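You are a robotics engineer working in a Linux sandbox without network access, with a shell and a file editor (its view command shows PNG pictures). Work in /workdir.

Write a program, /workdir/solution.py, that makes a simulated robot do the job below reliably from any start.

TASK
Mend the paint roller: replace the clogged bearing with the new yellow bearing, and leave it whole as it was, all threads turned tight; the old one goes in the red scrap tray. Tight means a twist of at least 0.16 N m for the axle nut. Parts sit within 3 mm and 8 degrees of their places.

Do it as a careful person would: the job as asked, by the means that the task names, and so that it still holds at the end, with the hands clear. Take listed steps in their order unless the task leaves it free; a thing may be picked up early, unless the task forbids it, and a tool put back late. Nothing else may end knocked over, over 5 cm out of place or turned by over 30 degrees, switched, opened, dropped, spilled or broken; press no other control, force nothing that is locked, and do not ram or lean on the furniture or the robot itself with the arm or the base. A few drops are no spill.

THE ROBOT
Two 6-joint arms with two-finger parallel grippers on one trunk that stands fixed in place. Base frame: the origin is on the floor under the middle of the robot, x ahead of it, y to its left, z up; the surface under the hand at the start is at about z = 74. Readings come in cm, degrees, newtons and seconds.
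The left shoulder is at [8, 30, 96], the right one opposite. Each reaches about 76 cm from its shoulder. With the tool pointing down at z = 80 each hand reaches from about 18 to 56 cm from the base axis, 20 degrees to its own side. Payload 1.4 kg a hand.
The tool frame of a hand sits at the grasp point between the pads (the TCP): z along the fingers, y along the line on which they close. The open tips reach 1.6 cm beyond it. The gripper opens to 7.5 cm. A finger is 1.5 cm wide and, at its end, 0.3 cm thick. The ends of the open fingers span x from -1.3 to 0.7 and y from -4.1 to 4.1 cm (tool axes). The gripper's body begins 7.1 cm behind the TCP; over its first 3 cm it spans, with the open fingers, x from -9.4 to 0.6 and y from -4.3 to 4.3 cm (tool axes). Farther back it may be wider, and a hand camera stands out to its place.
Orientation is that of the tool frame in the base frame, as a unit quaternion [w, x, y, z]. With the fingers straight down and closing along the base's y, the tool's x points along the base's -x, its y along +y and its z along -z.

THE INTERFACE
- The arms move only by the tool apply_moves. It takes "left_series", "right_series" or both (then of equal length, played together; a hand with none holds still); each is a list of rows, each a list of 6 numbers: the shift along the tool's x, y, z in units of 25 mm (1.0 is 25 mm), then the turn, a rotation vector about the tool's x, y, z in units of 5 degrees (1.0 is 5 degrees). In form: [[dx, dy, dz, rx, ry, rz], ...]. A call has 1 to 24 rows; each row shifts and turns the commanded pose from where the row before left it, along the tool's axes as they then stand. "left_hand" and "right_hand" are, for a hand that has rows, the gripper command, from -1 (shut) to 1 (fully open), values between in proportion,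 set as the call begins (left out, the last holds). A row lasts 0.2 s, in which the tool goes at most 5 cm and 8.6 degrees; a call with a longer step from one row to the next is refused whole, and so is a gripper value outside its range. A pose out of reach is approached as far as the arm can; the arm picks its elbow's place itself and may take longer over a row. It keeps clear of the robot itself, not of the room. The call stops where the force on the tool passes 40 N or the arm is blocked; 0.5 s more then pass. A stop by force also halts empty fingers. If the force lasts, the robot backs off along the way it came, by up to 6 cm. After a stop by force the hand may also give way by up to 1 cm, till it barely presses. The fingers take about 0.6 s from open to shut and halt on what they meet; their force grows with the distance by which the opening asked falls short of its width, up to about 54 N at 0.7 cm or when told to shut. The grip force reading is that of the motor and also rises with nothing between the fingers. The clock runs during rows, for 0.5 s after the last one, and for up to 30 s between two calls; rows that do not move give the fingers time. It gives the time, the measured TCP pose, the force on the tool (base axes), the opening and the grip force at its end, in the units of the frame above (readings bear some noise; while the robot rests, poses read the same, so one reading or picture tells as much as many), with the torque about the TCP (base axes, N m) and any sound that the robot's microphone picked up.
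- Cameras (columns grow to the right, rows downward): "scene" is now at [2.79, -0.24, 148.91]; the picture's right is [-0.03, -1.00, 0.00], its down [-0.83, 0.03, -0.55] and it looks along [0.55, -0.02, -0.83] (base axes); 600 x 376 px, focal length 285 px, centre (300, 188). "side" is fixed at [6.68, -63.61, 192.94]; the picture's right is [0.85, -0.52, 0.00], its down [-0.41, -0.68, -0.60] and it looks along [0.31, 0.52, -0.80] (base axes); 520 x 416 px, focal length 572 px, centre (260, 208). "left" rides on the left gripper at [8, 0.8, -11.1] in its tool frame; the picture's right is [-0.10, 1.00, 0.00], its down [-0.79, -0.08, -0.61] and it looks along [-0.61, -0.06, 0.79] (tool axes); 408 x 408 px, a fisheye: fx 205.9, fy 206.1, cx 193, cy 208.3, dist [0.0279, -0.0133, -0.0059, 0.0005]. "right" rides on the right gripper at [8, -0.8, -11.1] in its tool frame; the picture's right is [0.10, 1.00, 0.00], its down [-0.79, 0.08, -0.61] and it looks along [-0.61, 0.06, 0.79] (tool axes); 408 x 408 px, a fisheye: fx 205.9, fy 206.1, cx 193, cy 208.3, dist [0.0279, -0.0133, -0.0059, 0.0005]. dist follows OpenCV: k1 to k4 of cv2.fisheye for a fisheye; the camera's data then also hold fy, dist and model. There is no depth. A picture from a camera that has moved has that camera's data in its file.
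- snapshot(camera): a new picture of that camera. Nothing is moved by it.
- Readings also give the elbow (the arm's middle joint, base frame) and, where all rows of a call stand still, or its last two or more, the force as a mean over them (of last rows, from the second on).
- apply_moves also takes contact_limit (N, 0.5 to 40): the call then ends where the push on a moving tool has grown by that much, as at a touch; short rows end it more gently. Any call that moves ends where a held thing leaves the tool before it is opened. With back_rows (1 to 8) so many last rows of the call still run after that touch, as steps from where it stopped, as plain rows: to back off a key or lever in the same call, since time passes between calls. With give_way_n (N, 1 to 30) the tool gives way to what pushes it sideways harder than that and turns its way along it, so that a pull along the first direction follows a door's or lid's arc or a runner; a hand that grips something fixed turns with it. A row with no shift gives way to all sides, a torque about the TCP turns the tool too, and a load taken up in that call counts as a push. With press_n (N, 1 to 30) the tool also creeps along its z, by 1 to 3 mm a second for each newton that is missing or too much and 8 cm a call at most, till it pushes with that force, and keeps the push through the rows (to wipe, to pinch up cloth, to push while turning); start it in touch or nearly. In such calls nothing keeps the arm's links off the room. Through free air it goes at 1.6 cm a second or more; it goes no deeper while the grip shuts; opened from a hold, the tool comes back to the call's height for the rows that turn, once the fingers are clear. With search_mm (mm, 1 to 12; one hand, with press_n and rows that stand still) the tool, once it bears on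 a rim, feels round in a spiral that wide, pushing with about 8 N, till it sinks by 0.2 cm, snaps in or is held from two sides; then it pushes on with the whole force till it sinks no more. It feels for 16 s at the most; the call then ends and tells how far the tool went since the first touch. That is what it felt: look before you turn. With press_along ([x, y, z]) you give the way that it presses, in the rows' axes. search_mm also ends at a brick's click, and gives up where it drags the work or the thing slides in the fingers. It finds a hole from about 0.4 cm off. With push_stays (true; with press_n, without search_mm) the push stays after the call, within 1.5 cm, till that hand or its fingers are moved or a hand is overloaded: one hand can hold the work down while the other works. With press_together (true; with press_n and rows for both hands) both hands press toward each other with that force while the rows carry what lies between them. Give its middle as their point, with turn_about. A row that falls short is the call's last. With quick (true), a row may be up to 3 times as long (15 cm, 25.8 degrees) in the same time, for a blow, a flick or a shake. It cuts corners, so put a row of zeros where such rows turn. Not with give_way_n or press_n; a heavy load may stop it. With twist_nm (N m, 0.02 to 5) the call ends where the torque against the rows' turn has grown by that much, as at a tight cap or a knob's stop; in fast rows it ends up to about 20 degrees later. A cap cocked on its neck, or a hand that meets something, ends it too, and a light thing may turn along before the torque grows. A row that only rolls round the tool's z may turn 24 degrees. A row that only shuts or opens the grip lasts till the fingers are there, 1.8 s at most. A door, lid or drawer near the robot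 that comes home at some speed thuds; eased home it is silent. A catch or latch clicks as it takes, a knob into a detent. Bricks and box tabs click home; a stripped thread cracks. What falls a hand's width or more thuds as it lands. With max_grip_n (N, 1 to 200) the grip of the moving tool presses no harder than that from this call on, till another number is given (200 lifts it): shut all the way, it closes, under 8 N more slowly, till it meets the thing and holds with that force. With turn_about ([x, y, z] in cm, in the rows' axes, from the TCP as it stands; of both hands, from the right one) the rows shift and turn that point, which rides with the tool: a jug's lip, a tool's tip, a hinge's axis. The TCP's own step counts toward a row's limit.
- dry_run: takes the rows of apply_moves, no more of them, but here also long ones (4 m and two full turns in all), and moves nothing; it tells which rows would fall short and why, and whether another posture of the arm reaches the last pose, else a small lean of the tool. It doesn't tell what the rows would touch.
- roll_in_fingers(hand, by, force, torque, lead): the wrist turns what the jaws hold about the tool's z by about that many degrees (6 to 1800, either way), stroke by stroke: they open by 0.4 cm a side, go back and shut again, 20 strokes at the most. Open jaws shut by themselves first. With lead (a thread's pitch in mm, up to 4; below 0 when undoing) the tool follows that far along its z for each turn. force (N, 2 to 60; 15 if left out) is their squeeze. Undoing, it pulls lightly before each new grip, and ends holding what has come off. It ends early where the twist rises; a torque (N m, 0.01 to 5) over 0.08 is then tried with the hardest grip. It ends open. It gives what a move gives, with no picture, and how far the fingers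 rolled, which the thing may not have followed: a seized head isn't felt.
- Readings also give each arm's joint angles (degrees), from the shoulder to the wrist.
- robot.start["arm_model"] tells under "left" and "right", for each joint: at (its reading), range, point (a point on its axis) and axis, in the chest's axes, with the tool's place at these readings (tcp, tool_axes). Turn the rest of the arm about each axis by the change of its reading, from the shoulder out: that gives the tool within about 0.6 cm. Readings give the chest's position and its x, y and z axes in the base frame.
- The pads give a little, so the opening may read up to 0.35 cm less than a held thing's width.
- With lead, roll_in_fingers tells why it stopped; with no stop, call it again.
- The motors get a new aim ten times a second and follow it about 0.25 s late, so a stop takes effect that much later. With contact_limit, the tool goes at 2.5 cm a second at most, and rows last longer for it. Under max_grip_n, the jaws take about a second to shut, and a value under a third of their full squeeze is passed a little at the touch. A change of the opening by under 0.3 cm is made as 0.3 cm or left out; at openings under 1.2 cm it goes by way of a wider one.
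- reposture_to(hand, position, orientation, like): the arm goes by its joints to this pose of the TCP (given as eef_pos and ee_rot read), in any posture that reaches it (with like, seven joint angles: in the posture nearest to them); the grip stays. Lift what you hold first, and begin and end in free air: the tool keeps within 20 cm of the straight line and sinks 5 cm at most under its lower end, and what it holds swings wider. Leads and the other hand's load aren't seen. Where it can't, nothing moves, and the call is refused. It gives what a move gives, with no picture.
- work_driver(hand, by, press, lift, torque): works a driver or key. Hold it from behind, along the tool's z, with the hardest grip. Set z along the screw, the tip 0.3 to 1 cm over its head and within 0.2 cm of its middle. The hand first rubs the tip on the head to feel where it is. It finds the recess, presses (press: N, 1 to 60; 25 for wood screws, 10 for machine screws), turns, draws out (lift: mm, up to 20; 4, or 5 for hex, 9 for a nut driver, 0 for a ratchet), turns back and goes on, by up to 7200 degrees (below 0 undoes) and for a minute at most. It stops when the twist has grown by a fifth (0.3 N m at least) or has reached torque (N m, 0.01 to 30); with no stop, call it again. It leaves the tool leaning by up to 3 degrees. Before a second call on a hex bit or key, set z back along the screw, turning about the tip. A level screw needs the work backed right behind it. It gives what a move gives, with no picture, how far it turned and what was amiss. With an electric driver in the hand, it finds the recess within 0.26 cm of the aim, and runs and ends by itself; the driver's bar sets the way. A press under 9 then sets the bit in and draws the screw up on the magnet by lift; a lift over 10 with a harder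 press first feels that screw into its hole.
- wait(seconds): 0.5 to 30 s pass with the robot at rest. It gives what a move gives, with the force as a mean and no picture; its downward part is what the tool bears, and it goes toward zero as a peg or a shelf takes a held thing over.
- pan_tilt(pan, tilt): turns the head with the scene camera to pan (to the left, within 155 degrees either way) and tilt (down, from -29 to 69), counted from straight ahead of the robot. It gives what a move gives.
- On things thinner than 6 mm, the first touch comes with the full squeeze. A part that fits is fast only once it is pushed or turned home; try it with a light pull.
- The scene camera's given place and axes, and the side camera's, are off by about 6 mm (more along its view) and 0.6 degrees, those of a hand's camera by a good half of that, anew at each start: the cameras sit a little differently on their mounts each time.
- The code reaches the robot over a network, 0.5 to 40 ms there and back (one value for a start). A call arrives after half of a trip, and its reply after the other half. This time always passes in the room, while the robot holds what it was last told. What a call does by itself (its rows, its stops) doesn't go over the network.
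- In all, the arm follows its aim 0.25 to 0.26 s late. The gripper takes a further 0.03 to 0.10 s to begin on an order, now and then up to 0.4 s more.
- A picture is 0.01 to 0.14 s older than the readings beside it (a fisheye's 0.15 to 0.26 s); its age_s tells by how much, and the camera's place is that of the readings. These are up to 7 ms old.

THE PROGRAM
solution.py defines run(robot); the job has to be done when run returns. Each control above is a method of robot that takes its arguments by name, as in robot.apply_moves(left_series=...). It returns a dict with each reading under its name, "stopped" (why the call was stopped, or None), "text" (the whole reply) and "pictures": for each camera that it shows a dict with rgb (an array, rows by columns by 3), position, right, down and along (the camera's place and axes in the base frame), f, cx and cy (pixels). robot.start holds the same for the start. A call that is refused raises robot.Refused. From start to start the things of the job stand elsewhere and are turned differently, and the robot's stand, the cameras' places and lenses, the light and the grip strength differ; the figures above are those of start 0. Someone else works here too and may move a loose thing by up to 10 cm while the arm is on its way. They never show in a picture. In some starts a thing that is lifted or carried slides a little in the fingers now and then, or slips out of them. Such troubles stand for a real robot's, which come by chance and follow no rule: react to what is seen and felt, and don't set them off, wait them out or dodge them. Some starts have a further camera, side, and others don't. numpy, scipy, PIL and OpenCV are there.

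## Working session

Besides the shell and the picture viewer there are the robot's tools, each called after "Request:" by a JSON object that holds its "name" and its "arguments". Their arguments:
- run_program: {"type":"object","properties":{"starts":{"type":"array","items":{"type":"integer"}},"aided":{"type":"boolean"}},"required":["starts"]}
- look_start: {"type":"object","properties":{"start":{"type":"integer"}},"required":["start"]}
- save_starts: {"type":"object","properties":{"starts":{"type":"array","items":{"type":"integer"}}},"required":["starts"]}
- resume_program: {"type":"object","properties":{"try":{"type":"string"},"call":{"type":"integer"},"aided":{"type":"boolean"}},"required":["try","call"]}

Start 0 reads:
clock: 0.0
left_eef_pos: [39.96, 29.66, 88.55]
left_ee_rot: [0.007, 0.007, 1.0, -0.005]
left_wrist_force: [-0.6, -0.6, -0.4]
left_ft_torque: [0.06, 0.01, 0.0]
left_width: 7.5
left_finger_force: 0.1
left_joint angles: [0.3, 26.5, 0.0, 93.3, 59.4, 89.4, -0.4]
left_elbow: [19.8, 29.9, 119.59]
right_eef_pos: [39.9, -30.43, 88.46]
right_ee_rot: [0.005, 0.0, 1.0, -0.006]
right_wrist_force: [0.2, -0.3, 0.1]
right_ft_torque: [0.0, 0.02, -0.01]
right_width: 7.5
right_finger_force: 0.0
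right_joint angles: [-0.4, 26.7, 0.0, 93.4, 59.4, 90.7, -0.3]
right_elbow: [19.8, -30.09, 119.62]
chest position: [-0.01, 0.02, 96.01]
chest axes: [[1.0, 0.0, 0.0], [0.0, 1.0, 0.0], [0.0, 0.0, 1.0]]
head pan, tilt: [-1.8, 56.3]
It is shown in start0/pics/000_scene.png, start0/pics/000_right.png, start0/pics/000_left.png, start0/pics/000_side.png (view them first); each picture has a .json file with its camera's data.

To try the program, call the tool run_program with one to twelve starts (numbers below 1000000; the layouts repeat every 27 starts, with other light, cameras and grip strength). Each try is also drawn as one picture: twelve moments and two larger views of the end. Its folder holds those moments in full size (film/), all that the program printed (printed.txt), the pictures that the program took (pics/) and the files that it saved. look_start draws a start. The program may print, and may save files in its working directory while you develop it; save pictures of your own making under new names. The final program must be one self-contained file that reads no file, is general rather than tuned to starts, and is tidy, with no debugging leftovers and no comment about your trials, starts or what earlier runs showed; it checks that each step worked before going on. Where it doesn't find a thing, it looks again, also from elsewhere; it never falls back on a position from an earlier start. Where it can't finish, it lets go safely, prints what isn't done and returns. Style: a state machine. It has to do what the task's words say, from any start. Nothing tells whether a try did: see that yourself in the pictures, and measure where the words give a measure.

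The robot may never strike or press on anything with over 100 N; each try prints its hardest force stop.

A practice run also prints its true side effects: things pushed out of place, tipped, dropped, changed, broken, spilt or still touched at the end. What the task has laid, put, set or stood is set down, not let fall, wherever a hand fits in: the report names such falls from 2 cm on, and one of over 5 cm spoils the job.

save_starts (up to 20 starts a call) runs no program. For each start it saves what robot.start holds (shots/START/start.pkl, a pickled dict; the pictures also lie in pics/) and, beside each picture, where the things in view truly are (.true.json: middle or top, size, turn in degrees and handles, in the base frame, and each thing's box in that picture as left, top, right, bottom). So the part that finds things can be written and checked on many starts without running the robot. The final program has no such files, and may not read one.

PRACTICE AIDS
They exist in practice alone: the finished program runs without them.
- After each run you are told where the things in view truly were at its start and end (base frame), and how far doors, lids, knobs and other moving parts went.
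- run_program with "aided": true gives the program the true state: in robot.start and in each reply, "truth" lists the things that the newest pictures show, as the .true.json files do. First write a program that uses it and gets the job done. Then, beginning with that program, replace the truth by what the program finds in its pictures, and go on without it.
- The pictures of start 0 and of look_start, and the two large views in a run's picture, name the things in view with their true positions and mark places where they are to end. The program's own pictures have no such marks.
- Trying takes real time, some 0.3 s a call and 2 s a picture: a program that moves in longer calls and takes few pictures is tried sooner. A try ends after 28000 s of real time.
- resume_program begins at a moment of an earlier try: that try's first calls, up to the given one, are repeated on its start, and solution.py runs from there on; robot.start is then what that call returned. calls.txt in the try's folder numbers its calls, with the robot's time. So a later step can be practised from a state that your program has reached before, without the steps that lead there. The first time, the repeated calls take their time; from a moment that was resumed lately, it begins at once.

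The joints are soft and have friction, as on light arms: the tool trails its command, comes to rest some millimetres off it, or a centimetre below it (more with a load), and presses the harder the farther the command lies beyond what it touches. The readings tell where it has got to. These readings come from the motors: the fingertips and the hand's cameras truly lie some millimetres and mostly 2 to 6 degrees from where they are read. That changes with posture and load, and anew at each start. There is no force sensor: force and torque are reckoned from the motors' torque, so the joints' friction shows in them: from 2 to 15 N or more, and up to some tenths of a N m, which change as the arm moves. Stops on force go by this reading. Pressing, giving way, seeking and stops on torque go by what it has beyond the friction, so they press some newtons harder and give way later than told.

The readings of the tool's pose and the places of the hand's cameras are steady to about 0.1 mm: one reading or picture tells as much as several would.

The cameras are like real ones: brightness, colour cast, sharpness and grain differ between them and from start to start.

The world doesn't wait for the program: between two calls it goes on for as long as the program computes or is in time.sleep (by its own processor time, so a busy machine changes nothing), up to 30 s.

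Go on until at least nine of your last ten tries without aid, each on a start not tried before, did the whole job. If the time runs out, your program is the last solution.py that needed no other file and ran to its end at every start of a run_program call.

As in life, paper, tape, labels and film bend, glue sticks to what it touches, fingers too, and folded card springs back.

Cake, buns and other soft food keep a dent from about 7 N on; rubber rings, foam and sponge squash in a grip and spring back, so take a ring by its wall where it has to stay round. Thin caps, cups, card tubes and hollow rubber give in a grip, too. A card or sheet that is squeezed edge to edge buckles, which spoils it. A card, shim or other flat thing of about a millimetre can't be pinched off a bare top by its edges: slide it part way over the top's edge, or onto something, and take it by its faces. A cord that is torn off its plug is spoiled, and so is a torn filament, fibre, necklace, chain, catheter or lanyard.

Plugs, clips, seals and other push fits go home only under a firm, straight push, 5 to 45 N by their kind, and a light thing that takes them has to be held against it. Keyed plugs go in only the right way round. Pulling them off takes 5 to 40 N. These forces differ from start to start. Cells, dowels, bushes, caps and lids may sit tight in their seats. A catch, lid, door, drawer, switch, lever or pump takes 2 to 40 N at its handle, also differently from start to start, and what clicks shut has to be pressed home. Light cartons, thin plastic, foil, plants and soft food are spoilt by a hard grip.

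```bash
cd /workdir; ls -laR . | head -50; for f in start0/pics/*.json; do echo $f; cat $f; echo; done; nproc; free -g; python3 -V; pip list 2>/dev/null
```

```text
.:
total 16
drwxr-xr-x  4 agent agent 4096 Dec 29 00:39 .
drwxr-xr-x 22 root  root  4096 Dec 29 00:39 ..
drwxr-xr-x  2 agent agent 4096 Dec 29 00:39 pics
drwxr-xr-x  3 agent agent 4096 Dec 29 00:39 start0

./pics:
total 8
drwxr-xr-x 2 agent agent 4096 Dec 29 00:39 .
drwxr-xr-x 4 agent agent 4096 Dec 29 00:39 ..

./start0:
total 12
drwxr-xr-x 3 agent agent 4096 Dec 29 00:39 .
drwxr-xr-x 4 agent agent 4096 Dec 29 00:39 ..
drwxr-xr-x 2 agent agent 4096 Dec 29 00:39 pics

./start0/pics:
total 1308
drwxr-xr-x 2 agent agent   4096 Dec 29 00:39 .
drwxr-xr-x 3 agent agent   4096 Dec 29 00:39 ..
-rw-r--r-- 1 agent agent    274 Jan  1  1970 000_left.json
-rw-r--r-- 1 agent agent 250266 Jan  1  1970 000_left.png
-rw-r--r-- 1 agent agent    272 Jan  1  1970 000_right.json
-rw-r--r-- 1 agent agent 271803 Jan  1  1970 000_right.png
-rw-r--r-- 1 agent agent    195 Jan  1  1970 000_scene.json
-rw-r--r-- 1 agent agent 362776 Jan  1  1970 000_scene.png
-rw-r--r-- 1 agent agent    195 Jan  1  1970 000_side.json
-rw-r--r-- 1 agent agent 420866 Jan  1  1970 000_side.png
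start0/pics/000_left.json
{"position": [31.77, 30.72, 99.56], "right": [0.1103, 0.9939, -0.0086], "down": [0.7771, -0.0808, 0.6242], "along": [0.6196, -0.0755, -0.7813], "f": 205.9, "cx": 193.0, "cy": 208.3, "fy": 206.1, "dist": [0.0279, -0.0133, -0.0059, 0.0005], "model": "fisheye", "age_s": 0.182}
start0/pics/000_right.json
{"position": [31.76, -31.1, 99.43], "right": [-0.0978, 0.9951, -0.0118], "down": [0.7806, 0.0841, 0.6193], "along": [0.6174, 0.0513, -0.785], "f": 205.9, "cx": 193.0, "cy": 208.3, "fy": 206.1, "dist": [0.0279, -0.0133, -0.0059, 0.0005], "model": "fisheye", "age_s": 0.189}
start0/pics/000_scene.json
{"position": [2.79, -0.24, 148.91], "right": [-0.032, -0.9995, 0.0], "down": [-0.8318, 0.0266, -0.5544], "along": [0.5541, -0.0178, -0.8322], "f": 285.0, "cx": 300.0, "cy": 188.0, "age_s": 0.036}
start0/pics/000_side.json
{"position": [6.68, -63.61, 192.94], "right": [0.8546, -0.5193, 0.0], "down": [-0.4139, -0.6812, -0.6038], "along": [0.3135, 0.516, -0.7971], "f": 571.5, "cx": 260.0, "cy": 208.0, "age_s": 0.086}
2
               total        used        free      shared  buff/cache   available
Mem:               3           0           3           0           0           3
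Swap:              0           0           0
Python 3.13.15
```

View /workdir/start0/pics/000_scene.png

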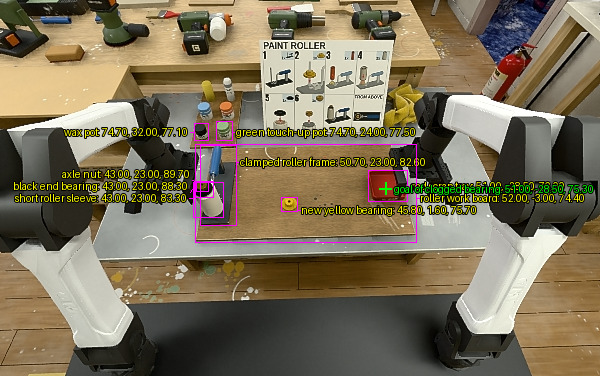

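View /workdir/start0/pics/000_side.png

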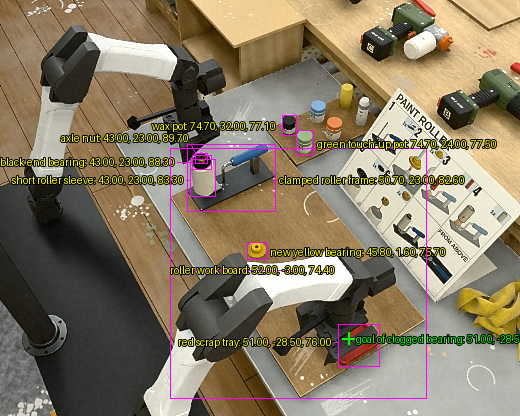

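View /workdir/start0/pics/000_left.png

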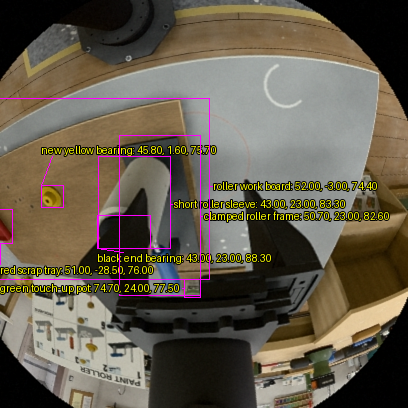

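View /workdir/start0/pics/000_right.png

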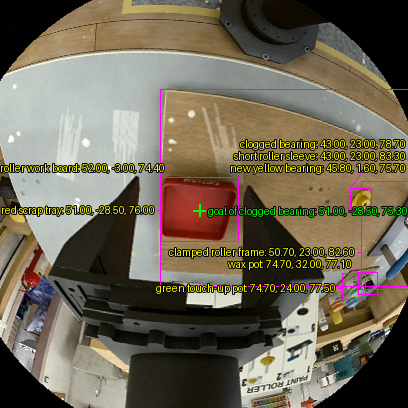

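Request:
{"name": "save_starts", "arguments": {"starts": [0,1,2,3,4,5,6,7,8,9,10,11,12,13,14,15,16,17,18,19]}}

```text
shots/0: start.pkl, pics/000_scene.true.json, pics/000_right.true.json, pics/000_left.true.json, pics/000_side.true.json
shots/1: start.pkl, pics/000_scene.true.json, pics/000_right.true.json, pics/000_left.true.json, pics/000_side.true.json
shots/2: start.pkl, pics/000_scene.true.json, pics/000_right.true.json, pics/000_left.true.json, pics/000_side.true.json
shots/3: start.pkl, pics/000_scene.true.json, pics/000_right.true.json, pics/000_left.true.json, pics/000_side.true.json
shots/4: start.pkl, pics/000_scene.true.json, pics/000_right.true.json, pics/000_left.true.json, pics/000_side.true.json
shots/5: start.pkl, pics/000_scene.true.json, pics/000_right.true.json, pics/000_left.true.json, pics/000_side.true.json
shots/6: start.pkl, pics/000_scene.true.json, pics/000_right.true.json, pics/000_left.true.json, pics/000_side.true.json
shots/7: start.pkl, pics/000_scene.true.json, pics/000_right.true.json, pics/000_left.true.json, pics/000_side.true.json
shots/8: start.pkl, pics/000_scene.true.json, pics/000_right.true.json, pics/000_left.true.json, pics/000_side.true.json
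shots/9: start.pkl, pics/000_scene.true.json, pics/000_right.true.json, pics/000_left.true.json, pics/000_side.true.json
shots/10: start.pkl, pics/000_scene.true.json, pics/000_right.true.json, pics/000_left.true.json, pics/000_side.true.json
shots/11: start.pkl, pics/000_scene.true.json, pics/000_right.true.json, pics/000_left.true.json, pics/000_side.true.json
shots/12: start.pkl, pics/000_scene.true.json, pics/000_right.true.json, pics/000_left.true.json, pics/000_side.true.json
shots/13: start.pkl, pics/000_scene.true.json, pics/000_right.true.json, pics/000_left.true.json, pics/000_side.true.json
shots/14: start.pkl, pics/000_scene.true.json, pics/000_right.true.json, pics/000_left.true.json, pics/000_side.true.json
shots/15: start.pkl, pics/000_scene.true.json, pics/000_right.true.json, pics/000_left.true.json, pics/000_side.true.json
shots/16: start.pkl, pics/000_scene.true.json, pics/000_right.true.json, pics/000_left.true.json, pics/000_side.true.json
shots/17: start.pkl, pics/000_scene.true.json, pics/000_right.true.json, pics/000_left.true.json, pics/000_side.true.json
shots/18: start.pkl, pics/000_scene.true.json, pics/000_right.true.json, pics/000_left.true.json, pics/000_side.true.json
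shots/19: start.pkl, pics/000_scene.true.json, pics/000_right.true.json, pics/000_left.true.json, pics/000_side.true.json
```

```bash
cd /workdir; ls shots shots/0 shots/0/pics; cat shots/0/pics/*scene.true.json; python3 -c "
import cv2, scipy, numpy, PIL; print(cv2.__version__, scipy.__version__, numpy.__version__, PIL.__version__)
import pickle
d=pickle.load(open('shots/0/start.pkl','rb'))
for k,v in d.items():
    if k!='pictures': print(k, repr(v))
"; python3 -c "import matplotlib"; python3 -c "import torch"; python3 -c "import sklearn"; which gcc g++
```

```text
shots:
0
1
10
11
12
13
14
15
16
17
18
19
2
3
4
5
6
7
8
9

shots/0:
pics
start.pkl

shots/0/pics:
000_left.json
000_left.png
000_left.true.json
000_right.json
000_right.png
000_right.true.json
000_scene.json
000_scene.png
000_scene.true.json
000_side.json
000_side.png
000_side.true.json
{"time_s": 0.0, "things": [{"name": "new yellow bearing", "centre": [45.8, 1.6, 75.7], "size": [4.7, 4.7, 1.7], "yaw": -177.0, "tilt": 0, "foot_top_z": [74.9, 76.6], "box": [281, 197, 297, 211]}, {"name": "short roller sleeve", "centre": [43.0, 23.0, 83.3], "size": [5.6, 5.3, 9.9], "yaw": -90.0, "tilt": 0, "foot_top_z": [78.4, 88.3], "box": [193, 182, 223, 217]}, {"name": "black end bearing", "centre": [43.0, 23.0, 88.3], "size": [4.7, 4.7, 1.1], "yaw": -90.0, "tilt": 0, "foot_top_z": [87.8, 88.9], "box": [194, 181, 213, 197]}, {"name": "axle nut", "centre": [43.0, 23.0, 89.7], "size": [2.7, 2.7, 1.5], "yaw": -90.0, "tilt": 0, "foot_top_z": [88.9, 90.4], "box": [196, 181, 208, 191]}, {"name": "clogged bearing", "centre": [43.0, 23.0, 78.7], "size": [4.7, 4.7, 1.7], "yaw": -90.0, "tilt": 0, "foot_top_z": [77.9, 79.6]}, {"name": "roller scrap", "top": [51.0, -28.5, 75.3], "size": [9.4, 9.4], "yaw": -90.0}, {"name": "red scrap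 tray", "centre": [51.0, -28.5, 76.0], "size": [10.0, 10.0, 2.2], "yaw": -90.0, "tilt": 0, "foot_top_z": [74.9, 77.1], "box": [368, 170, 407, 201]}, {"name": "clamped roller frame", "centre": [50.7, 23.0, 82.6], "size": [8.0, 22.5, 15.3], "yaw": -90.0, "tilt": 0, "foot_top_z": [74.9, 90.2], "box": [200, 145, 236, 225]}, {"name": "roller work board", "centre": [52.0, -3.0, 74.4], "size": [62.0, 34.0, 0.9], "yaw": -90.0, "tilt": 0, "foot_top_z": [74.0, 74.9], "box": [195, 144, 416, 242]}, {"name": "wax pot", "centre": [74.7, 32.0, 77.1], "size": [3.9, 3.9, 4.5], "yaw": -90.0, "tilt": 0, "foot_top_z": [74.9, 79.4], "box": [194, 123, 208, 140]}, {"name": "green touch-up pot", "centre": [74.7, 24.0, 77.5], "size": [4.3, 4.3, 5.2], "yaw": -90.0, "tilt": 0, "foot_top_z": [74.9, 80.1], "box": [216, 121, 232, 140]}]}4.12.0 1.16.1 2.3.5 12.3.0
stopped None
text 'clock: 0.0\nleft_eef_pos: [39.96, 29.66, 88.55]\nleft_ee_rot: [0.007, 0.007, 1.0, -0.005]\nleft_wrist_force: [-0.6, -0.6, -0.4]\nleft_ft_torque: [0.06, 0.01, 0.0]\nleft_width: 7.5\nleft_finger_force: 0.1\nleft_joint angles: [0.3, 26.5, 0.0, 93.3, 59.4, 89.4, -0.4]\nleft_elbow: [19.8, 29.9, 119.59]\nright_eef_pos: [39.9, -30.43, 88.46]\nright_ee_rot: [0.005, 0.0, 1.0, -0.006]\nright_wrist_force: [0.2, -0.3, 0.1]\nright_ft_torque: [0.0, 0.02, -0.01]\nright_width: 7.5\nright_finger_force: 0.0\nright_joint angles: [-0.4, 26.7, 0.0, 93.4, 59.4, 90.7, -0.3]\nright_elbow: [19.8, -30.09, 119.62]\nchest position: [-0.01, 0.02, 96.01]\nchest axes: [[1.0, 0.0, 0.0], [0.0, 1.0, 0.0], [0.0, 0.0, 1.0]]\nhead pan, tilt: [-1.8, 56.3]'
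clock 0.0
left_eef_pos [39.96, 29.66, 88.55]
left_ee_rot [0.007, 0.007, 1.0, -0.005]
left_wrist_force [-0.6, -0.6, -0.4]
left_ft_torque [0.06, 0.01, 0.0]
left_width 7.5
left_finger_force 0.1
left_joint angles [0.3, 26.5, 0.0, 93.3, 59.4, 89.4, -0.4]
left_elbow [19.8, 29.9, 119.59]
right_eef_pos [39.9, -30.43, 88.46]
right_ee_rot [0.005, 0.0, 1.0, -0.006]
right_wrist_force [0.2, -0.3, 0.1]
right_ft_torque [0.0, 0.02, -0.01]
right_width 7.5
right_finger_force 0.0
right_joint angles [-0.4, 26.7, 0.0, 93.4, 59.4, 90.7, -0.3]
right_elbow [19.8, -30.09, 119.62]
chest position [-0.01, 0.02, 96.01]
chest axes [[1.0, 0.0, 0.0], [0.0, 1.0, 0.0], [0.0, 0.0, 1.0]]
head pan, tilt [-1.8, 56.3]
arm_model {'left': {'at': [0.34, 26.49, 0.01, 93.31, 59.39, 89.41, -0.42], 'range': [[-148.0, 173.0], [-88.0, 118.0], [0.0, 0.0], [2.0, 175.0], [-88.0, 88.0], [2.0, 178.0], [-118.0, 118.0]], 'point': [[6.0, 30.0, -4.09], [8.0, 29.99, 0.0], [8.0, 29.99, 0.0], [19.78, 29.92, 23.63], [44.02, 29.77, 16.66], [48.07, 29.75, 9.32], [44.17, 29.74, 5.73]], 'axis': [[0.0, 0.0, -1.0], [0.0059, 1.0, 0.0], [0.0, 0.0, 0.0], [0.0059, 1.0, 0.0], [0.0059, 1.0, 0.0], [0.9999, -0.0059, 0.0142], [-0.0141, 0.0103, 0.9998]], 'slides': [False, False, False, False, False, False, False], 'tcp': [39.96, 29.66, -7.43], 'tool_axes': [[-0.9998, 0.0133, -0.0143], [0.0135, 0.9999, -0.0101], [0.0141, -0.0103, -0.9998]]}, 'right': {'at': [-0.35, 26.66, 0.0, 93.35, 59.41, 90.66, -0.33], 'range': [[-148.0, 173.0], [-88.0, 118.0], [0.0, 0.0], [2.0, 175.0], [-88.0, 88.0], [2.0, 178.0], [-118.0, 118.0]], 'point': [[6.0, -30.0, -4.09], [8.0, -30.01, 0.0], [8.0, -30.01, 0.0], [19.84, -30.08, 23.59], [44.06, -30.23, 16.53], [48.09, -30.26, 9.17], [44.17, -30.27, 5.6]], 'axis': [[0.0, 0.0, 1.0], [0.0061, 1.0, 0.0], [0.0, 0.0, 0.0], [0.0061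, 1.0, 0.0], [0.0061, 1.0, 0.0], [-0.9999, 0.0061, -0.0101], [0.01, -0.0115, -0.9999]], 'slides': [False, False, False, False, False, False, False], 'tcp': [39.9, -30.42, -7.54], 'tool_axes': [[-1.0, 0.0004, -0.01], [0.0005, 0.9999, -0.0115], [0.01, -0.0115, -0.9999]]}}Traceback (most recent call last):
  File "<string>", line 1, in <module>
    import matplotlib
ModuleNotFoundError: No module named 'matplotlib'
Traceback (most recent call last):
  File "<string>", line 1, in <module>
    import torch
ModuleNotFoundError: No module named 'torch'
Traceback (most recent call last):
  File "<string>", line 1, in <module>
    import sklearn
ModuleNotFoundError: No module named 'sklearn'
which: no gcc in (/usr/local/sbin:/usr/local/bin:/usr/sbin:/usr/bin:/sbin:/bin)
which: no g++ in (/usr/local/sbin:/usr/local/bin:/usr/sbin:/usr/bin:/sbin:/bin)
```

```bash
cd /workdir; mkdir -p tmp; cat > tmp/summ.py <<'E'
import json,glob,pickle
for s in range(20):
    th={}
    for f in glob.glob(f'shots/{s}/pics/*.true.json'):
        for t in json.load(open(f))['things']: th[t['name']]=t
    d=pickle.load(open(f'shots/{s}/start.pkl','rb'))
    print(s, list(d['pictures']), d['left_eef_pos'], d['right_eef_pos'], d['chest position'], d['head pan, tilt'], d['pictures']['scene']['f'],d['pictures']['scene']['position'])
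    for n,t in th.items():
        print('    ',n,t.get('centre',t.get('top')),t['size'],t['yaw'],t.get('foot_top_z'))
E
python3 tmp/summ.py | head -150
python3 -c "
from PIL import Image
im=Image.open('shots/0/pics/000_scene.png').crop((250,30,410,140)).resize((1280,880),Image.LANCZOS); im.save('tmp/card.png')
im=Image.open('shots/0/pics/000_side.png').crop((170,120,300,270)).resize((910,1050),Image.LANCZOS); im.save('tmp/roller.png')
"
```

```text
0 ['scene', 'right', 'left', 'side'] [39.96, 29.66, 88.55] [39.9, -30.43, 88.46] [-0.01, 0.02, 96.01] [-1.8, 56.3] 285.0 [  2.79  -0.24 148.91]
     new yellow bearing [45.8, 1.6, 75.7] [4.7, 4.7, 1.7] -177.0 [74.9, 76.6]
     short roller sleeve [43.0, 23.0, 83.3] [5.6, 5.3, 9.9] -90.0 [78.4, 88.3]
     black end bearing [43.0, 23.0, 88.3] [4.7, 4.7, 1.1] -90.0 [87.8, 88.9]
     axle nut [43.0, 23.0, 89.7] [2.7, 2.7, 1.5] -90.0 [88.9, 90.4]
     clogged bearing [43.0, 23.0, 78.7] [4.7, 4.7, 1.7] -90.0 [77.9, 79.6]
     roller scrap [51.0, -28.5, 75.3] [9.4, 9.4] -90.0 None
     red scrap tray [51.0, -28.5, 76.0] [10.0, 10.0, 2.2] -90.0 [74.9, 77.1]
     clamped roller frame [50.7, 23.0, 82.6] [8.0, 22.5, 15.3] -90.0 [74.9, 90.2]
     roller work board [52.0, -3.0, 74.4] [62.0, 34.0, 0.9] -90.0 [74.0, 74.9]
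     wax pot [74.7, 32.0, 77.1] [3.9, 3.9, 4.5] -90.0 [74.9, 79.4]
     green touch-up pot [74.7, 24.0, 77.5] [4.3, 4.3, 5.2] -90.0 [74.9, 80.1]
1 ['scene', 'right', 'left', 'side'] [39.99, 29.84, 88.56] [39.86, -30.06, 88.48] [0.02, 0.01, 96.0] [16.3, 51.3] 239.8 [  3.02   2.23 149.58]
     new yellow bearing [47.5, 13.1, 75.7] [4.7, 4.7, 1.7] 167.0 [74.9, 76.6]
     short roller sleeve [48.0, 23.0, 83.3] [5.6, 5.3, 9.9] -90.0 [78.4, 88.3]
     black end bearing [48.0, 23.0, 88.3] [4.7, 4.7, 1.1] -90.0 [87.8, 88.9]
     axle nut [48.0, 23.0, 89.7] [2.7, 2.7, 1.5] -90.0 [88.9, 90.4]
     clogged bearing [48.0, 23.0, 78.7] [4.7, 4.7, 1.7] -90.0 [77.9, 79.6]
     roller scrap [56.0, -28.5, 75.3] [9.4, 9.4] -90.0 None
     red scrap tray [56.0, -28.5, 76.0] [10.0, 10.0, 2.2] -90.0 [74.9, 77.1]
     clamped roller frame [55.7, 23.0, 82.6] [8.0, 22.5, 15.3] -90.0 [74.9, 90.2]
     roller work board [57.0, -3.0, 74.4] [62.0, 34.0, 0.9] -90.0 [74.0, 74.9]
     wax pot [79.7, 32.0, 77.1] [3.9, 3.9, 4.5] -90.0 [74.9, 79.4]
     green touch-up pot [79.7, 24.0, 77.5] [4.3, 4.3, 5.2] -90.0 [74.9, 80.1]
2 ['scene', 'right', 'left', 'side'] [39.97, 30.42, 88.52] [39.78, -30.03, 88.47] [0.0, 0.01, 95.99] [9.1, 49.3] 225.8 [  3.45   1.28 149.87]
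     new yellow bearing [40.6, 7.6, 75.7] [4.7, 4.7, 1.7] -43.0 [74.9, 76.6]
     short roller sleeve [48.0, 18.0, 83.3] [5.6, 5.3, 9.9] -90.0 [78.4, 88.3]
     black end bearing [48.0, 18.0, 88.3] [4.7, 4.7, 1.1] -90.0 [87.8, 88.9]
     axle nut [48.0, 18.0, 89.7] [2.7, 2.7, 1.5] -90.0 [88.9, 90.4]
     clogged bearing [48.0, 18.0, 78.7] [4.7, 4.7, 1.7] -90.0 [77.9, 79.6]
     roller scrap [56.0, -33.5, 75.3] [9.4, 9.4] -90.0 None
     red scrap tray [56.0, -33.5, 76.0] [10.0, 10.0, 2.2] -90.0 [74.9, 77.1]
     clamped roller frame [55.7, 18.0, 82.6] [8.0, 22.5, 15.3] -90.0 [74.9, 90.2]
     roller work board [57.0, -8.0, 74.4] [62.0, 34.0, 0.9] -90.0 [74.0, 74.9]
     wax pot [79.7, 27.0, 77.1] [3.9, 3.9, 4.5] -90.0 [74.9, 79.4]
     green touch-up pot [79.7, 19.0, 77.5] [4.3, 4.3, 5.2] -90.0 [74.9, 80.1]
3 ['scene', 'right', 'left', 'side'] [39.89, 30.07, 88.6] [40.01, -30.0, 88.45] [-0.0, 0.01, 96.0] [-2.8, 54.4] 226.1 [  3.    -0.37 149.16]
     new yellow bearing [44.4, -0.1, 75.7] [4.7, 4.7, 1.7] 132.0 [74.9, 76.6]
     short roller sleeve [48.0, 18.0, 83.3] [5.6, 5.3, 9.9] -90.0 [78.4, 88.3]
     black end bearing [48.0, 18.0, 88.3] [4.7, 4.7, 1.1] -90.0 [87.8, 88.9]
     axle nut [48.0, 18.0, 89.7] [2.7, 2.7, 1.5] -90.0 [88.9, 90.4]
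     clogged bearing [48.0, 18.0, 78.7] [4.7, 4.7, 1.7] -90.0 [77.9, 79.6]
     roller scrap [56.0, -33.5, 75.3] [9.4, 9.4] -90.0 None
     red scrap tray [56.0, -33.5, 76.0] [10.0, 10.0, 2.2] -90.0 [74.9, 77.1]
     clamped roller frame [55.7, 18.0, 82.6] [8.0, 22.5, 15.3] -90.0 [74.9, 90.2]
     roller work board [57.0, -8.0, 74.4] [62.0, 34.0, 0.9] -90.0 [74.0, 74.9]
     wax pot [79.7, 27.0, 77.1] [3.9, 3.9, 4.5] -90.0 [74.9, 79.4]
     green touch-up pot [79.7, 19.0, 77.5] [4.3, 4.3, 5.2] -90.0 [74.9, 80.1]
4 ['scene', 'right', 'left', 'side'] [40.2, 30.15, 88.57] [39.9, -30.05, 88.49] [0.0, -0.01, 96.01] [-2.7, 48.3] 223.7 [  3.64  -0.39 150.01]
     new yellow bearing [49.9, 3.1, 75.7] [4.7, 4.7, 1.7] -112.0 [74.9, 76.6]
     short roller sleeve [48.0, 23.0, 83.3] [5.6, 5.3, 9.9] -90.0 [78.4, 88.3]
     black end bearing [48.0, 23.0, 88.3] [4.7, 4.7, 1.1] -90.0 [87.8, 88.9]
     axle nut [48.0, 23.0, 89.7] [2.7, 2.7, 1.5] -90.0 [88.9, 90.4]
     clogged bearing [48.0, 23.0, 78.7] [4.7, 4.7, 1.7] -90.0 [77.9, 79.6]
     roller scrap [56.0, -28.5, 75.3] [9.4, 9.4] -90.0 None
     red scrap tray [56.0, -28.5, 76.0] [10.0, 10.0, 2.2] -90.0 [74.9, 77.1]
     clamped roller frame [55.7, 23.0, 82.6] [8.0, 22.5, 15.3] -90.0 [74.9, 90.2]
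     roller work board [57.0, -3.0, 74.4] [62.0, 34.0, 0.9] -90.0 [74.0, 74.9]
     wax pot [79.7, 32.0, 77.1] [3.9, 3.9, 4.5] -90.0 [74.9, 79.4]
     green touch-up pot [79.7, 24.0, 77.5] [4.3, 4.3, 5.2] -90.0 [74.9, 80.1]
5 ['scene', 'right', 'left', 'side'] [39.92, 30.03, 88.65] [39.89, -30.04, 88.5] [-0.0, 0.01, 96.0] [-0.9, 59.3] 276.3 [ 2.4400e+00 -1.1000e-01  1.4853e+02]
     new yellow bearing [36.2, 10.3, 75.7] [4.7, 4.7, 1.7] -19.0 [74.9, 76.6]
     short roller sleeve [43.0, 23.0, 83.3] [5.6, 5.3, 9.9] -90.0 [78.4, 88.3]
     black end bearing [43.0, 23.0, 88.3] [4.7, 4.7, 1.1] -90.0 [87.8, 88.9]
     axle nut [43.0, 23.0, 89.7] [2.7, 2.7, 1.5] -90.0 [88.9, 90.4]
     clogged bearing [43.0, 23.0, 78.7] [4.7, 4.7, 1.7] -90.0 [77.9, 79.6]
     roller scrap [51.0, -28.5, 75.3] [9.4, 9.4] -90.0 None
     red scrap tray [51.0, -28.5, 76.0] [10.0, 10.0, 2.2] -90.0 [74.9, 77.1]
     clamped roller frame [50.7, 23.0, 82.6] [8.0, 22.5, 15.3] -90.0 [74.9, 90.2]
     roller work board [52.0, -3.0, 74.4] [62.0, 34.0, 0.9] -90.0 [74.0, 74.9]
     wax pot [74.7, 32.0, 77.1] [3.9, 3.9, 4.5] -90.0 [74.9, 79.4]
     green touch-up pot [74.7, 24.0, 77.5] [4.3, 4.3, 5.2] -90.0 [74.9, 80.1]
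6 ['scene', 'right', 'left', 'side'] [21.11, 61.65, 88.68] [39.86, -30.38, 88.5] [-0.0, 0.02, 95.99] [-3.1, 60.7] 240.2 [  2.25  -0.37 148.36]
     new yellow bearing [34.2, 9.8, 75.7] [4.7, 4.7, 1.7] -3.0 [74.9, 76.6]
     short roller sleeve [38.0, 28.0, 83.3] [5.6, 5.3, 9.9] -90.0 [78.4, 88.3]
     black end bearing [38.0, 28.0, 88.3] [4.7, 4.7, 1.1] -90.0 [87.8, 88.9]
     axle nut [38.0, 28.0, 89.7] [2.7, 2.7, 1.5] -90.0 [88.9, 90.4]
     clogged bearing [38.0, 28.0, 78.7] [4.7, 4.7, 1.7] -90.0 [77.9, 79.6]
     roller scrap [46.0, -23.5, 75.3] [9.4, 9.4] -90.0 None
     red scrap tray [46.0, -23.5, 76.0] [10.0, 10.0, 2.2] -90.0 [74.9, 77.1]
     roller work board [47.0, 2.0, 74.4] [62.0, 34.0, 0.9] -90.0 [74.0, 74.9]
     clamped roller frame [45.7, 28.0, 82.6] [8.0, 22.5, 15.3] -90.0 [74.9, 90.2]Traceback (most recent call last):
  File "/workdir/tmp/summ.py", line 9, in <module>
    print('    ',n,t.get('centre',t.get('top')),t['size'],t['yaw'],t.get('foot_top_z'))
                                                ~^^^^^^^^
KeyError: 'size'
```

View /workdir/tmp/card.png

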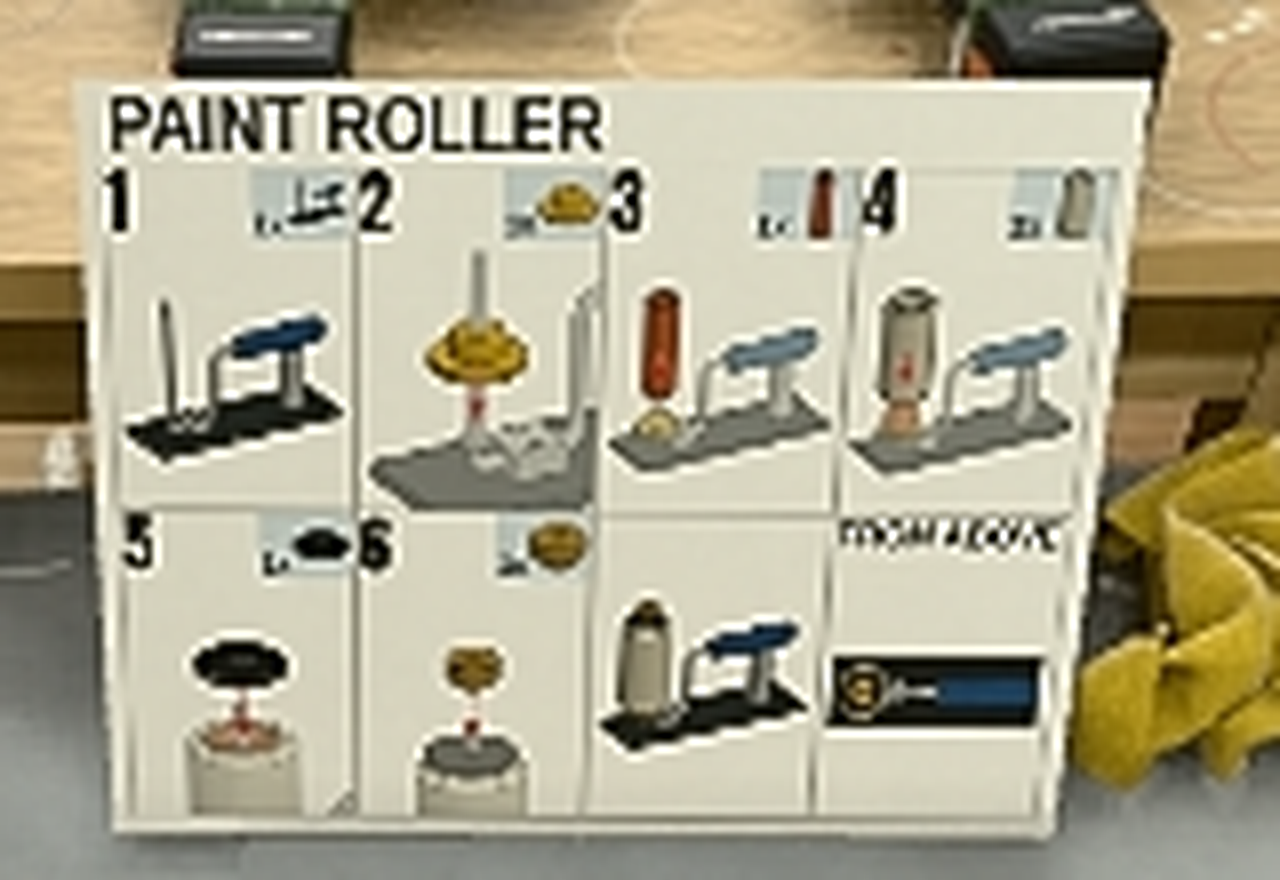

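View /workdir/tmp/roller.png

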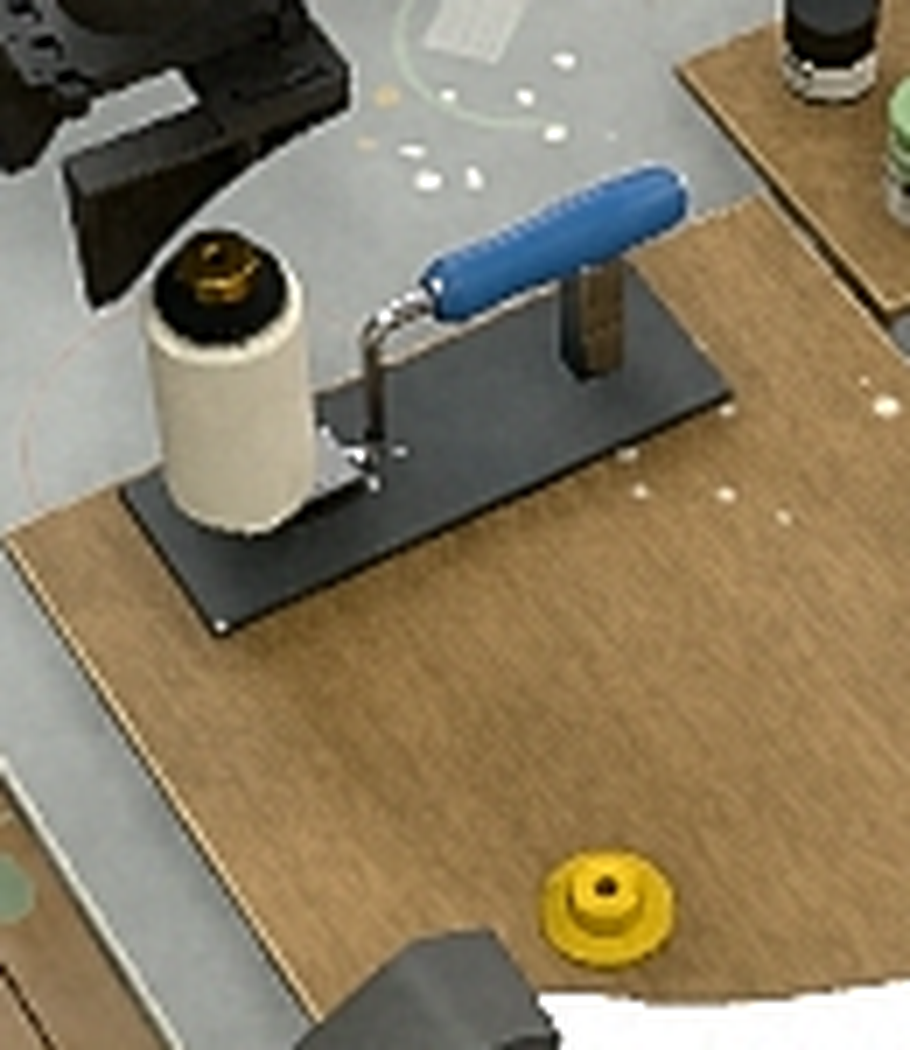

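Request:
{"name": "save_starts", "arguments": {"starts": [20,21,22,23,24,25,26,27,28,29,30,31,32,33,34,35,36,37,38,39]}}

```text
shots/20: start.pkl, pics/000_scene.true.json, pics/000_right.true.json, pics/000_left.true.json, pics/000_side.true.json
shots/21: start.pkl, pics/000_scene.true.json, pics/000_right.true.json, pics/000_left.true.json, pics/000_side.true.json
shots/22: start.pkl, pics/000_scene.true.json, pics/000_right.true.json, pics/000_left.true.json, pics/000_side.true.json
shots/23: start.pkl, pics/000_scene.true.json, pics/000_right.true.json, pics/000_left.true.json, pics/000_side.true.json
shots/24: start.pkl, pics/000_scene.true.json, pics/000_right.true.json, pics/000_left.true.json, pics/000_side.true.json
shots/25: start.pkl, pics/000_scene.true.json, pics/000_right.true.json, pics/000_left.true.json, pics/000_side.true.json
shots/26: start.pkl, pics/000_scene.true.json, pics/000_right.true.json, pics/000_left.true.json, pics/000_side.true.json
shots/27: start.pkl, pics/000_scene.true.json, pics/000_right.true.json, pics/000_left.true.json, pics/000_side.true.json
shots/28: start.pkl, pics/000_scene.true.json, pics/000_right.true.json, pics/000_left.true.json, pics/000_side.true.json
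shots/29: start.pkl, pics/000_scene.true.json, pics/000_right.true.json, pics/000_left.true.json, pics/000_side.true.json
shots/30: start.pkl, pics/000_scene.true.json, pics/000_right.true.json, pics/000_left.true.json, pics/000_side.true.json
shots/31: start.pkl, pics/000_scene.true.json, pics/000_right.true.json, pics/000_left.true.json, pics/000_side.true.json
shots/32: start.pkl, pics/000_scene.true.json, pics/000_right.true.json, pics/000_left.true.json, pics/000_side.true.json
shots/33: start.pkl, pics/000_scene.true.json, pics/000_right.true.json, pics/000_left.true.json, pics/000_side.true.json
shots/34: start.pkl, pics/000_scene.true.json, pics/000_right.true.json, pics/000_left.true.json, pics/000_side.true.json
shots/35: start.pkl, pics/000_scene.true.json, pics/000_right.true.json, pics/000_left.true.json, pics/000_side.true.json
shots/36: start.pkl, pics/000_scene.true.json, pics/000_right.true.json, pics/000_left.true.json, pics/000_side.true.json
shots/37: start.pkl, pics/000_scene.true.json, pics/000_right.true.json, pics/000_left.true.json, pics/000_side.true.json
shots/38: start.pkl, pics/000_scene.true.json, pics/000_right.true.json, pics/000_left.true.json, pics/000_side.true.json
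shots/39: start.pkl, pics/000_scene.true.json, pics/000_right.true.json, pics/000_left.true.json, pics/000_side.true.json
```

```bash
cd /workdir; cat > tmp/summ.py <<'E'
import json,glob,pickle,numpy as np
names=set()
for s in range(40):
    th={}
    for f in glob.glob(f'shots/{s}/pics/*.true.json'):
        for t in json.load(open(f))['things']: th[t['name']]=t
    d=pickle.load(open(f'shots/{s}/start.pkl','rb'))
    g=lambda n: th.get(n,{}).get('centre',[None])[:2]
    print(s, 'side' in d['pictures'], np.round(d['left_eef_pos']), np.round(d['right_eef_pos']), d['head pan, tilt'], d['pictures']['scene']['f'], 'ax',g('axle nut'),'y',g('new yellow bearing'),'tray',g('red scrap tray'),'brd',g('roller work board'),th['roller work board']['yaw'],th['roller work board']['foot_top_z'])
    for n,t in th.items():
        if n not in names: names.add(n); print('      NEW',t) if s else None
E
python3 tmp/summ.py
python3 -c "
from PIL import Image
W=Image.new('RGB',(1800,376*4))
for i in range(12):
    W.paste(Image.open(f'shots/{i+1}/pics/000_scene.png'),((i%3)*600,(i//3)*376))
W.save('tmp/m.png')
"
```

```text
0 True [40. 30. 89.] [ 40. -30.  88.] [-1.8, 56.3] 285.0 ax [43.0, 23.0] y [45.8, 1.6] tray [51.0, -28.5] brd [52.0, -3.0] -90.0 [74.0, 74.9]
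1 True [40. 30. 89.] [ 40. -30.  88.] [16.3, 51.3] 239.8 ax [48.0, 23.0] y [47.5, 13.1] tray [56.0, -28.5] brd [57.0, -3.0] -90.0 [74.0, 74.9]
2 True [40. 30. 89.] [ 40. -30.  88.] [9.1, 49.3] 225.8 ax [48.0, 18.0] y [40.6, 7.6] tray [56.0, -33.5] brd [57.0, -8.0] -90.0 [74.0, 74.9]
3 True [40. 30. 89.] [ 40. -30.  88.] [-2.8, 54.4] 226.1 ax [48.0, 18.0] y [44.4, -0.1] tray [56.0, -33.5] brd [57.0, -8.0] -90.0 [74.0, 74.9]
4 True [40. 30. 89.] [ 40. -30.  88.] [-2.7, 48.3] 223.7 ax [48.0, 23.0] y [49.9, 3.1] tray [56.0, -28.5] brd [57.0, -3.0] -90.0 [74.0, 74.9]
5 True [40. 30. 89.] [ 40. -30.  88.] [-0.9, 59.3] 276.3 ax [43.0, 23.0] y [36.2, 10.3] tray [51.0, -28.5] brd [52.0, -3.0] -90.0 [74.0, 74.9]
6 True [21. 62. 89.] [ 40. -30.  88.] [-3.1, 60.7] 240.2 ax [38.0, 28.0] y [34.2, 9.8] tray [46.0, -23.5] brd [47.0, 2.0] -90.0 [74.0, 74.9]
      NEW {'name': 'yellow duster', 'centre': [81.4, -38.2, 76.3], 'corners': [[91.3, -47.1, 74.9], [89.2, -32.5, 74.3], [71.9, -30.9, 74.1], [74.0, -48.4, 74.6]], 'top_z': 81.2, 'own_corners': [[71.9, -30.9, 74.1], [74.8, -39.3, 74.1], [74.0, -48.4, 74.6], [87.7, -33.5, 74.1]], 'lies_open': 0.26, 'box': [-4, 276, 19, 304]}
7 True [40. 30. 89.] [ 40. -30.  88.] [6.2, 46.8] 276.6 ax [48.0, 23.0] y [52.2, 12.8] tray [56.0, -28.5] brd [57.0, -3.0] -90.0 [74.0, 74.9]
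8 True [22. 61. 89.] [ 40. -30.  88.] [6.6, 55.2] 270.3 ax [43.0, 28.0] y [42.9, 15.9] tray [51.0, -23.5] brd [52.0, 2.0] -90.0 [74.0, 74.9]
9 True [22. 61. 89.] [ 40. -30.  88.] [21.2, 64.8] 264.8 ax [43.0, 28.0] y [45.6, 15.8] tray [51.0, -23.5] brd [52.0, 2.0] -90.0 [74.0, 74.9]
10 True [40. 30. 89.] [ 40. -30.  88.] [-1.8, 45.0] 225.3 ax [43.0, 23.0] y [43.2, 0.7] tray [51.0, -28.5] brd [52.0, -3.0] -90.0 [74.0, 74.9]
11 True [21. 62. 88.] [ 40. -30.  88.] [5.2, 52.0] 263.8 ax [48.0, 33.0] y [49.4, 22.6] tray [56.0, -18.5] brd [57.0, 7.0] -90.0 [74.0, 74.9]
12 True [40. 30. 89.] [ 40. -30.  89.] [-23.5, 61.4] 256.1 ax [43.1, -10.6] y [27.6, -20.5] tray [12.4, -52.7] brd [31.1, -35.4] -135.0 [74.0, 74.9]
      NEW {'name': 'roller leaflet', 'centre': [51.7, -62.2, 87.3], 'size': [42.0, 19.3, 26.5], 'yaw': -131.0, 'tilt': 0, 'foot_top_z': [74.0, 100.5], 'box': [-41, 226, -15, 271]}
      NEW {'name': 'orange touch-up pot', 'centre': [73.3, -39.4, 77.5], 'size': [4.3, 4.3, 5.2], 'yaw': -135.0, 'tilt': 0, 'foot_top_z': [74.9, 80.1], 'box': [-14, 258, 5, 282]}
      NEW {'name': 'touch-up goods board', 'centre': [76.2, -36.6, 74.4], 'size': [16.0, 30.0, 0.9], 'yaw': -135.0, 'tilt': 0, 'foot_top_z': [74.0, 74.9], 'box': [-13, 236, 33, 296]}
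      NEW {'name': 'blue touch-up pot', 'centre': [79.0, -33.7, 77.5], 'size': [4.3, 4.3, 5.2], 'yaw': -135.0, 'tilt': 0, 'foot_top_z': [74.9, 80.1], 'box': [3, 271, 23, 294]}
      NEW {'name': 'filler stick', 'centre': [80.4, -46.5, 79.3], 'size': [3.0, 3.0, 8.8], 'yaw': -135.0, 'tilt': 0, 'foot_top_z': [74.9, 83.7], 'box': [-16, 267, 8, 300]}
13 True [40. 30. 89.] [ 40. -30.  88.] [-40.6, 67.0] 249.2 ax [46.7, -7.1] y [29.1, -16.9] tray [15.9, -49.1] brd [34.6, -31.8] -135.0 [74.0, 74.9]
14 True [40. 30. 89.] [ 40. -30.  88.] [-16.5, 42.9] 227.6 ax [48.0, 23.0] y [49.5, 10.9] tray [56.0, -28.5] brd [57.0, -3.0] -90.0 [74.0, 74.9]
15 True [40. 30. 89.] [ 40. -30.  88.] [-3.7, 68.8] 242.0 ax [43.0, 23.0] y [39.8, 6.5] tray [51.0, -28.5] brd [52.0, -3.0] -90.0 [74.0, 74.9]
16 True [40. 30. 88.] [ 40. -30.  88.] [-10.1, 47.1] 226.5 ax [48.0, 18.0] y [48.0, -2.5] tray [56.0, -33.5] brd [57.0, -8.0] -90.0 [74.0, 74.9]
17 True [40. 30. 88.] [ 40. -30.  88.] [-21.6, 63.4] 235.9 ax [38.0, 23.0] y [33.7, 7.9] tray [46.0, -28.5] brd [47.0, -3.0] -90.0 [74.0, 74.9]
18 True [24. 61. 89.] [ 40. -30.  88.] [4.5, 51.4] 288.1 ax [48.0, 28.0] y [43.1, 8.5] tray [56.0, -23.5] brd [57.0, 2.0] -90.0 [74.0, 74.9]
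19 True [24. 61. 89.] [ 40. -30.  89.] [0.1, 57.5] 242.7 ax [48.0, 28.0] y [48.7, 10.9] tray [56.0, -23.5] brd [57.0, 2.0] -90.0 [74.0, 74.9]
20 True [39. 30. 89.] [ 40. -30.  88.] [12.7, 62.7] 246.9 ax [48.0, 23.0] y [41.7, 10.7] tray [56.0, -28.5] brd [57.0, -3.0] -90.0 [74.0, 74.9]
21 True [40. 30. 89.] [ 40. -30.  89.] [10.9, 63.2] 249.9 ax [48.0, 18.0] y [54.1, 5.5] tray [56.0, -33.5] brd [57.0, -8.0] -90.0 [74.0, 74.9]
22 True [20. 62. 89.] [ 40. -30.  88.] [11.8, 53.0] 272.5 ax [43.0, 33.0] y [43.1, 14.4] tray [51.0, -18.5] brd [52.0, 7.0] -90.0 [74.0, 74.9]
23 True [40. 30. 89.] [ 40. -30.  88.] [-8.5, 49.8] 236.0 ax [48.0, 23.0] y [51.9, 3.9] tray [56.0, -28.5] brd [57.0, -3.0] -90.0 [74.0, 74.9]
24 True [24. 60. 89.] [ 40. -30.  88.] [1.6, 58.8] 298.3 ax [48.0, 28.0] y [50.2, 6.3] tray [56.0, -23.5] brd [57.0, 2.0] -90.0 [74.0, 74.9]
25 True [40. 30. 89.] [ 40. -30.  89.] [0.6, 52.2] 269.3 ax [48.0, 18.0] y [45.2, -4.6] tray [56.0, -33.5] brd [57.0, -8.0] -90.0 [74.0, 74.9]
26 True [39. 30. 89.] [ 40. -30.  89.] [-12.5, 55.1] 273.7 ax [48.0, 23.0] y [53.9, 5.4] tray [56.0, -28.5] brd [57.0, -3.0] -90.0 [74.0, 74.9]
27 True [40. 30. 89.] [ 40. -30.  88.] [-15.3, 48.0] 260.7 ax [43.0, 23.0] y [45.8, 1.6] tray [51.0, -28.5] brd [52.0, -3.0] -90.0 [74.0, 74.9]
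28 True [40. 30. 89.] [ 40. -30.  88.] [9.1, 60.9] 243.5 ax [48.0, 23.0] y [47.5, 13.1] tray [56.0, -28.5] brd [57.0, -3.0] -90.0 [74.0, 74.9]
29 True [40. 30. 88.] [ 40. -30.  88.] [-1.9, 63.9] 259.0 ax [48.0, 18.0] y [40.6, 7.6] tray [56.0, -33.5] brd [57.0, -8.0] -90.0 [74.0, 74.9]
30 True [40. 30. 89.] [ 40. -30.  88.] [-4.9, 53.7] 290.9 ax [48.0, 18.0] y [44.4, -0.1] tray [56.0, -33.5] brd [57.0, -8.0] -90.0 [74.0, 74.9]
31 True [40. 30. 89.] [ 40. -30.  89.] [8.4, 58.0] 231.1 ax [48.0, 23.0] y [49.9, 3.1] tray [56.0, -28.5] brd [57.0, -3.0] -90.0 [74.0, 74.9]
32 True [40. 30. 89.] [ 40. -30.  88.] [-10.0, 56.2] 270.8 ax [43.0, 23.0] y [36.2, 10.3] tray [51.0, -28.5] brd [52.0, -3.0] -90.0 [74.0, 74.9]
33 True [21. 62. 89.] [ 40. -30.  88.] [12.2, 51.7] 281.6 ax [38.0, 28.0] y [34.2, 9.8] tray [46.0, -23.5] brd [47.0, 2.0] -90.0 [74.0, 74.9]
34 True [40. 30. 88.] [ 40. -30.  88.] [-12.8, 48.0] 245.9 ax [48.0, 23.0] y [52.2, 12.8] tray [56.0, -28.5] brd [57.0, -3.0] -90.0 [74.0, 74.9]
35 True [22. 61. 89.] [ 40. -30.  88.] [-0.2, 47.1] 267.4 ax [43.0, 28.0] y [42.9, 15.9] tray [51.0, -23.5] brd [52.0, 2.0] -90.0 [74.0, 74.9]
36 True [22. 61. 89.] [ 40. -30.  88.] [15.8, 62.2] 277.0 ax [43.0, 28.0] y [45.6, 15.8] tray [51.0, -23.5] brd [52.0, 2.0] -90.0 [74.0, 74.9]
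37 True [40. 30. 89.] [ 40. -30.  88.] [17.9, 53.4] 236.3 ax [43.0, 23.0] y [43.2, 0.7] tray [51.0, -28.5] brd [52.0, -3.0] -90.0 [74.0, 74.9]
38 True [20. 62. 88.] [ 40. -30.  88.] [21.7, 48.4] 286.6 ax [48.0, 33.0] y [49.4, 22.6] tray [56.0, -18.5] brd [57.0, 7.0] -90.0 [74.0, 74.9]
39 True [40. 30. 89.] [ 40. -30.  89.] [-24.6, 68.1] 263.8 ax [43.1, -10.6] y [27.6, -20.5] tray [12.4, -52.7] brd [31.1, -35.4] -135.0 [74.0, 74.9]
```

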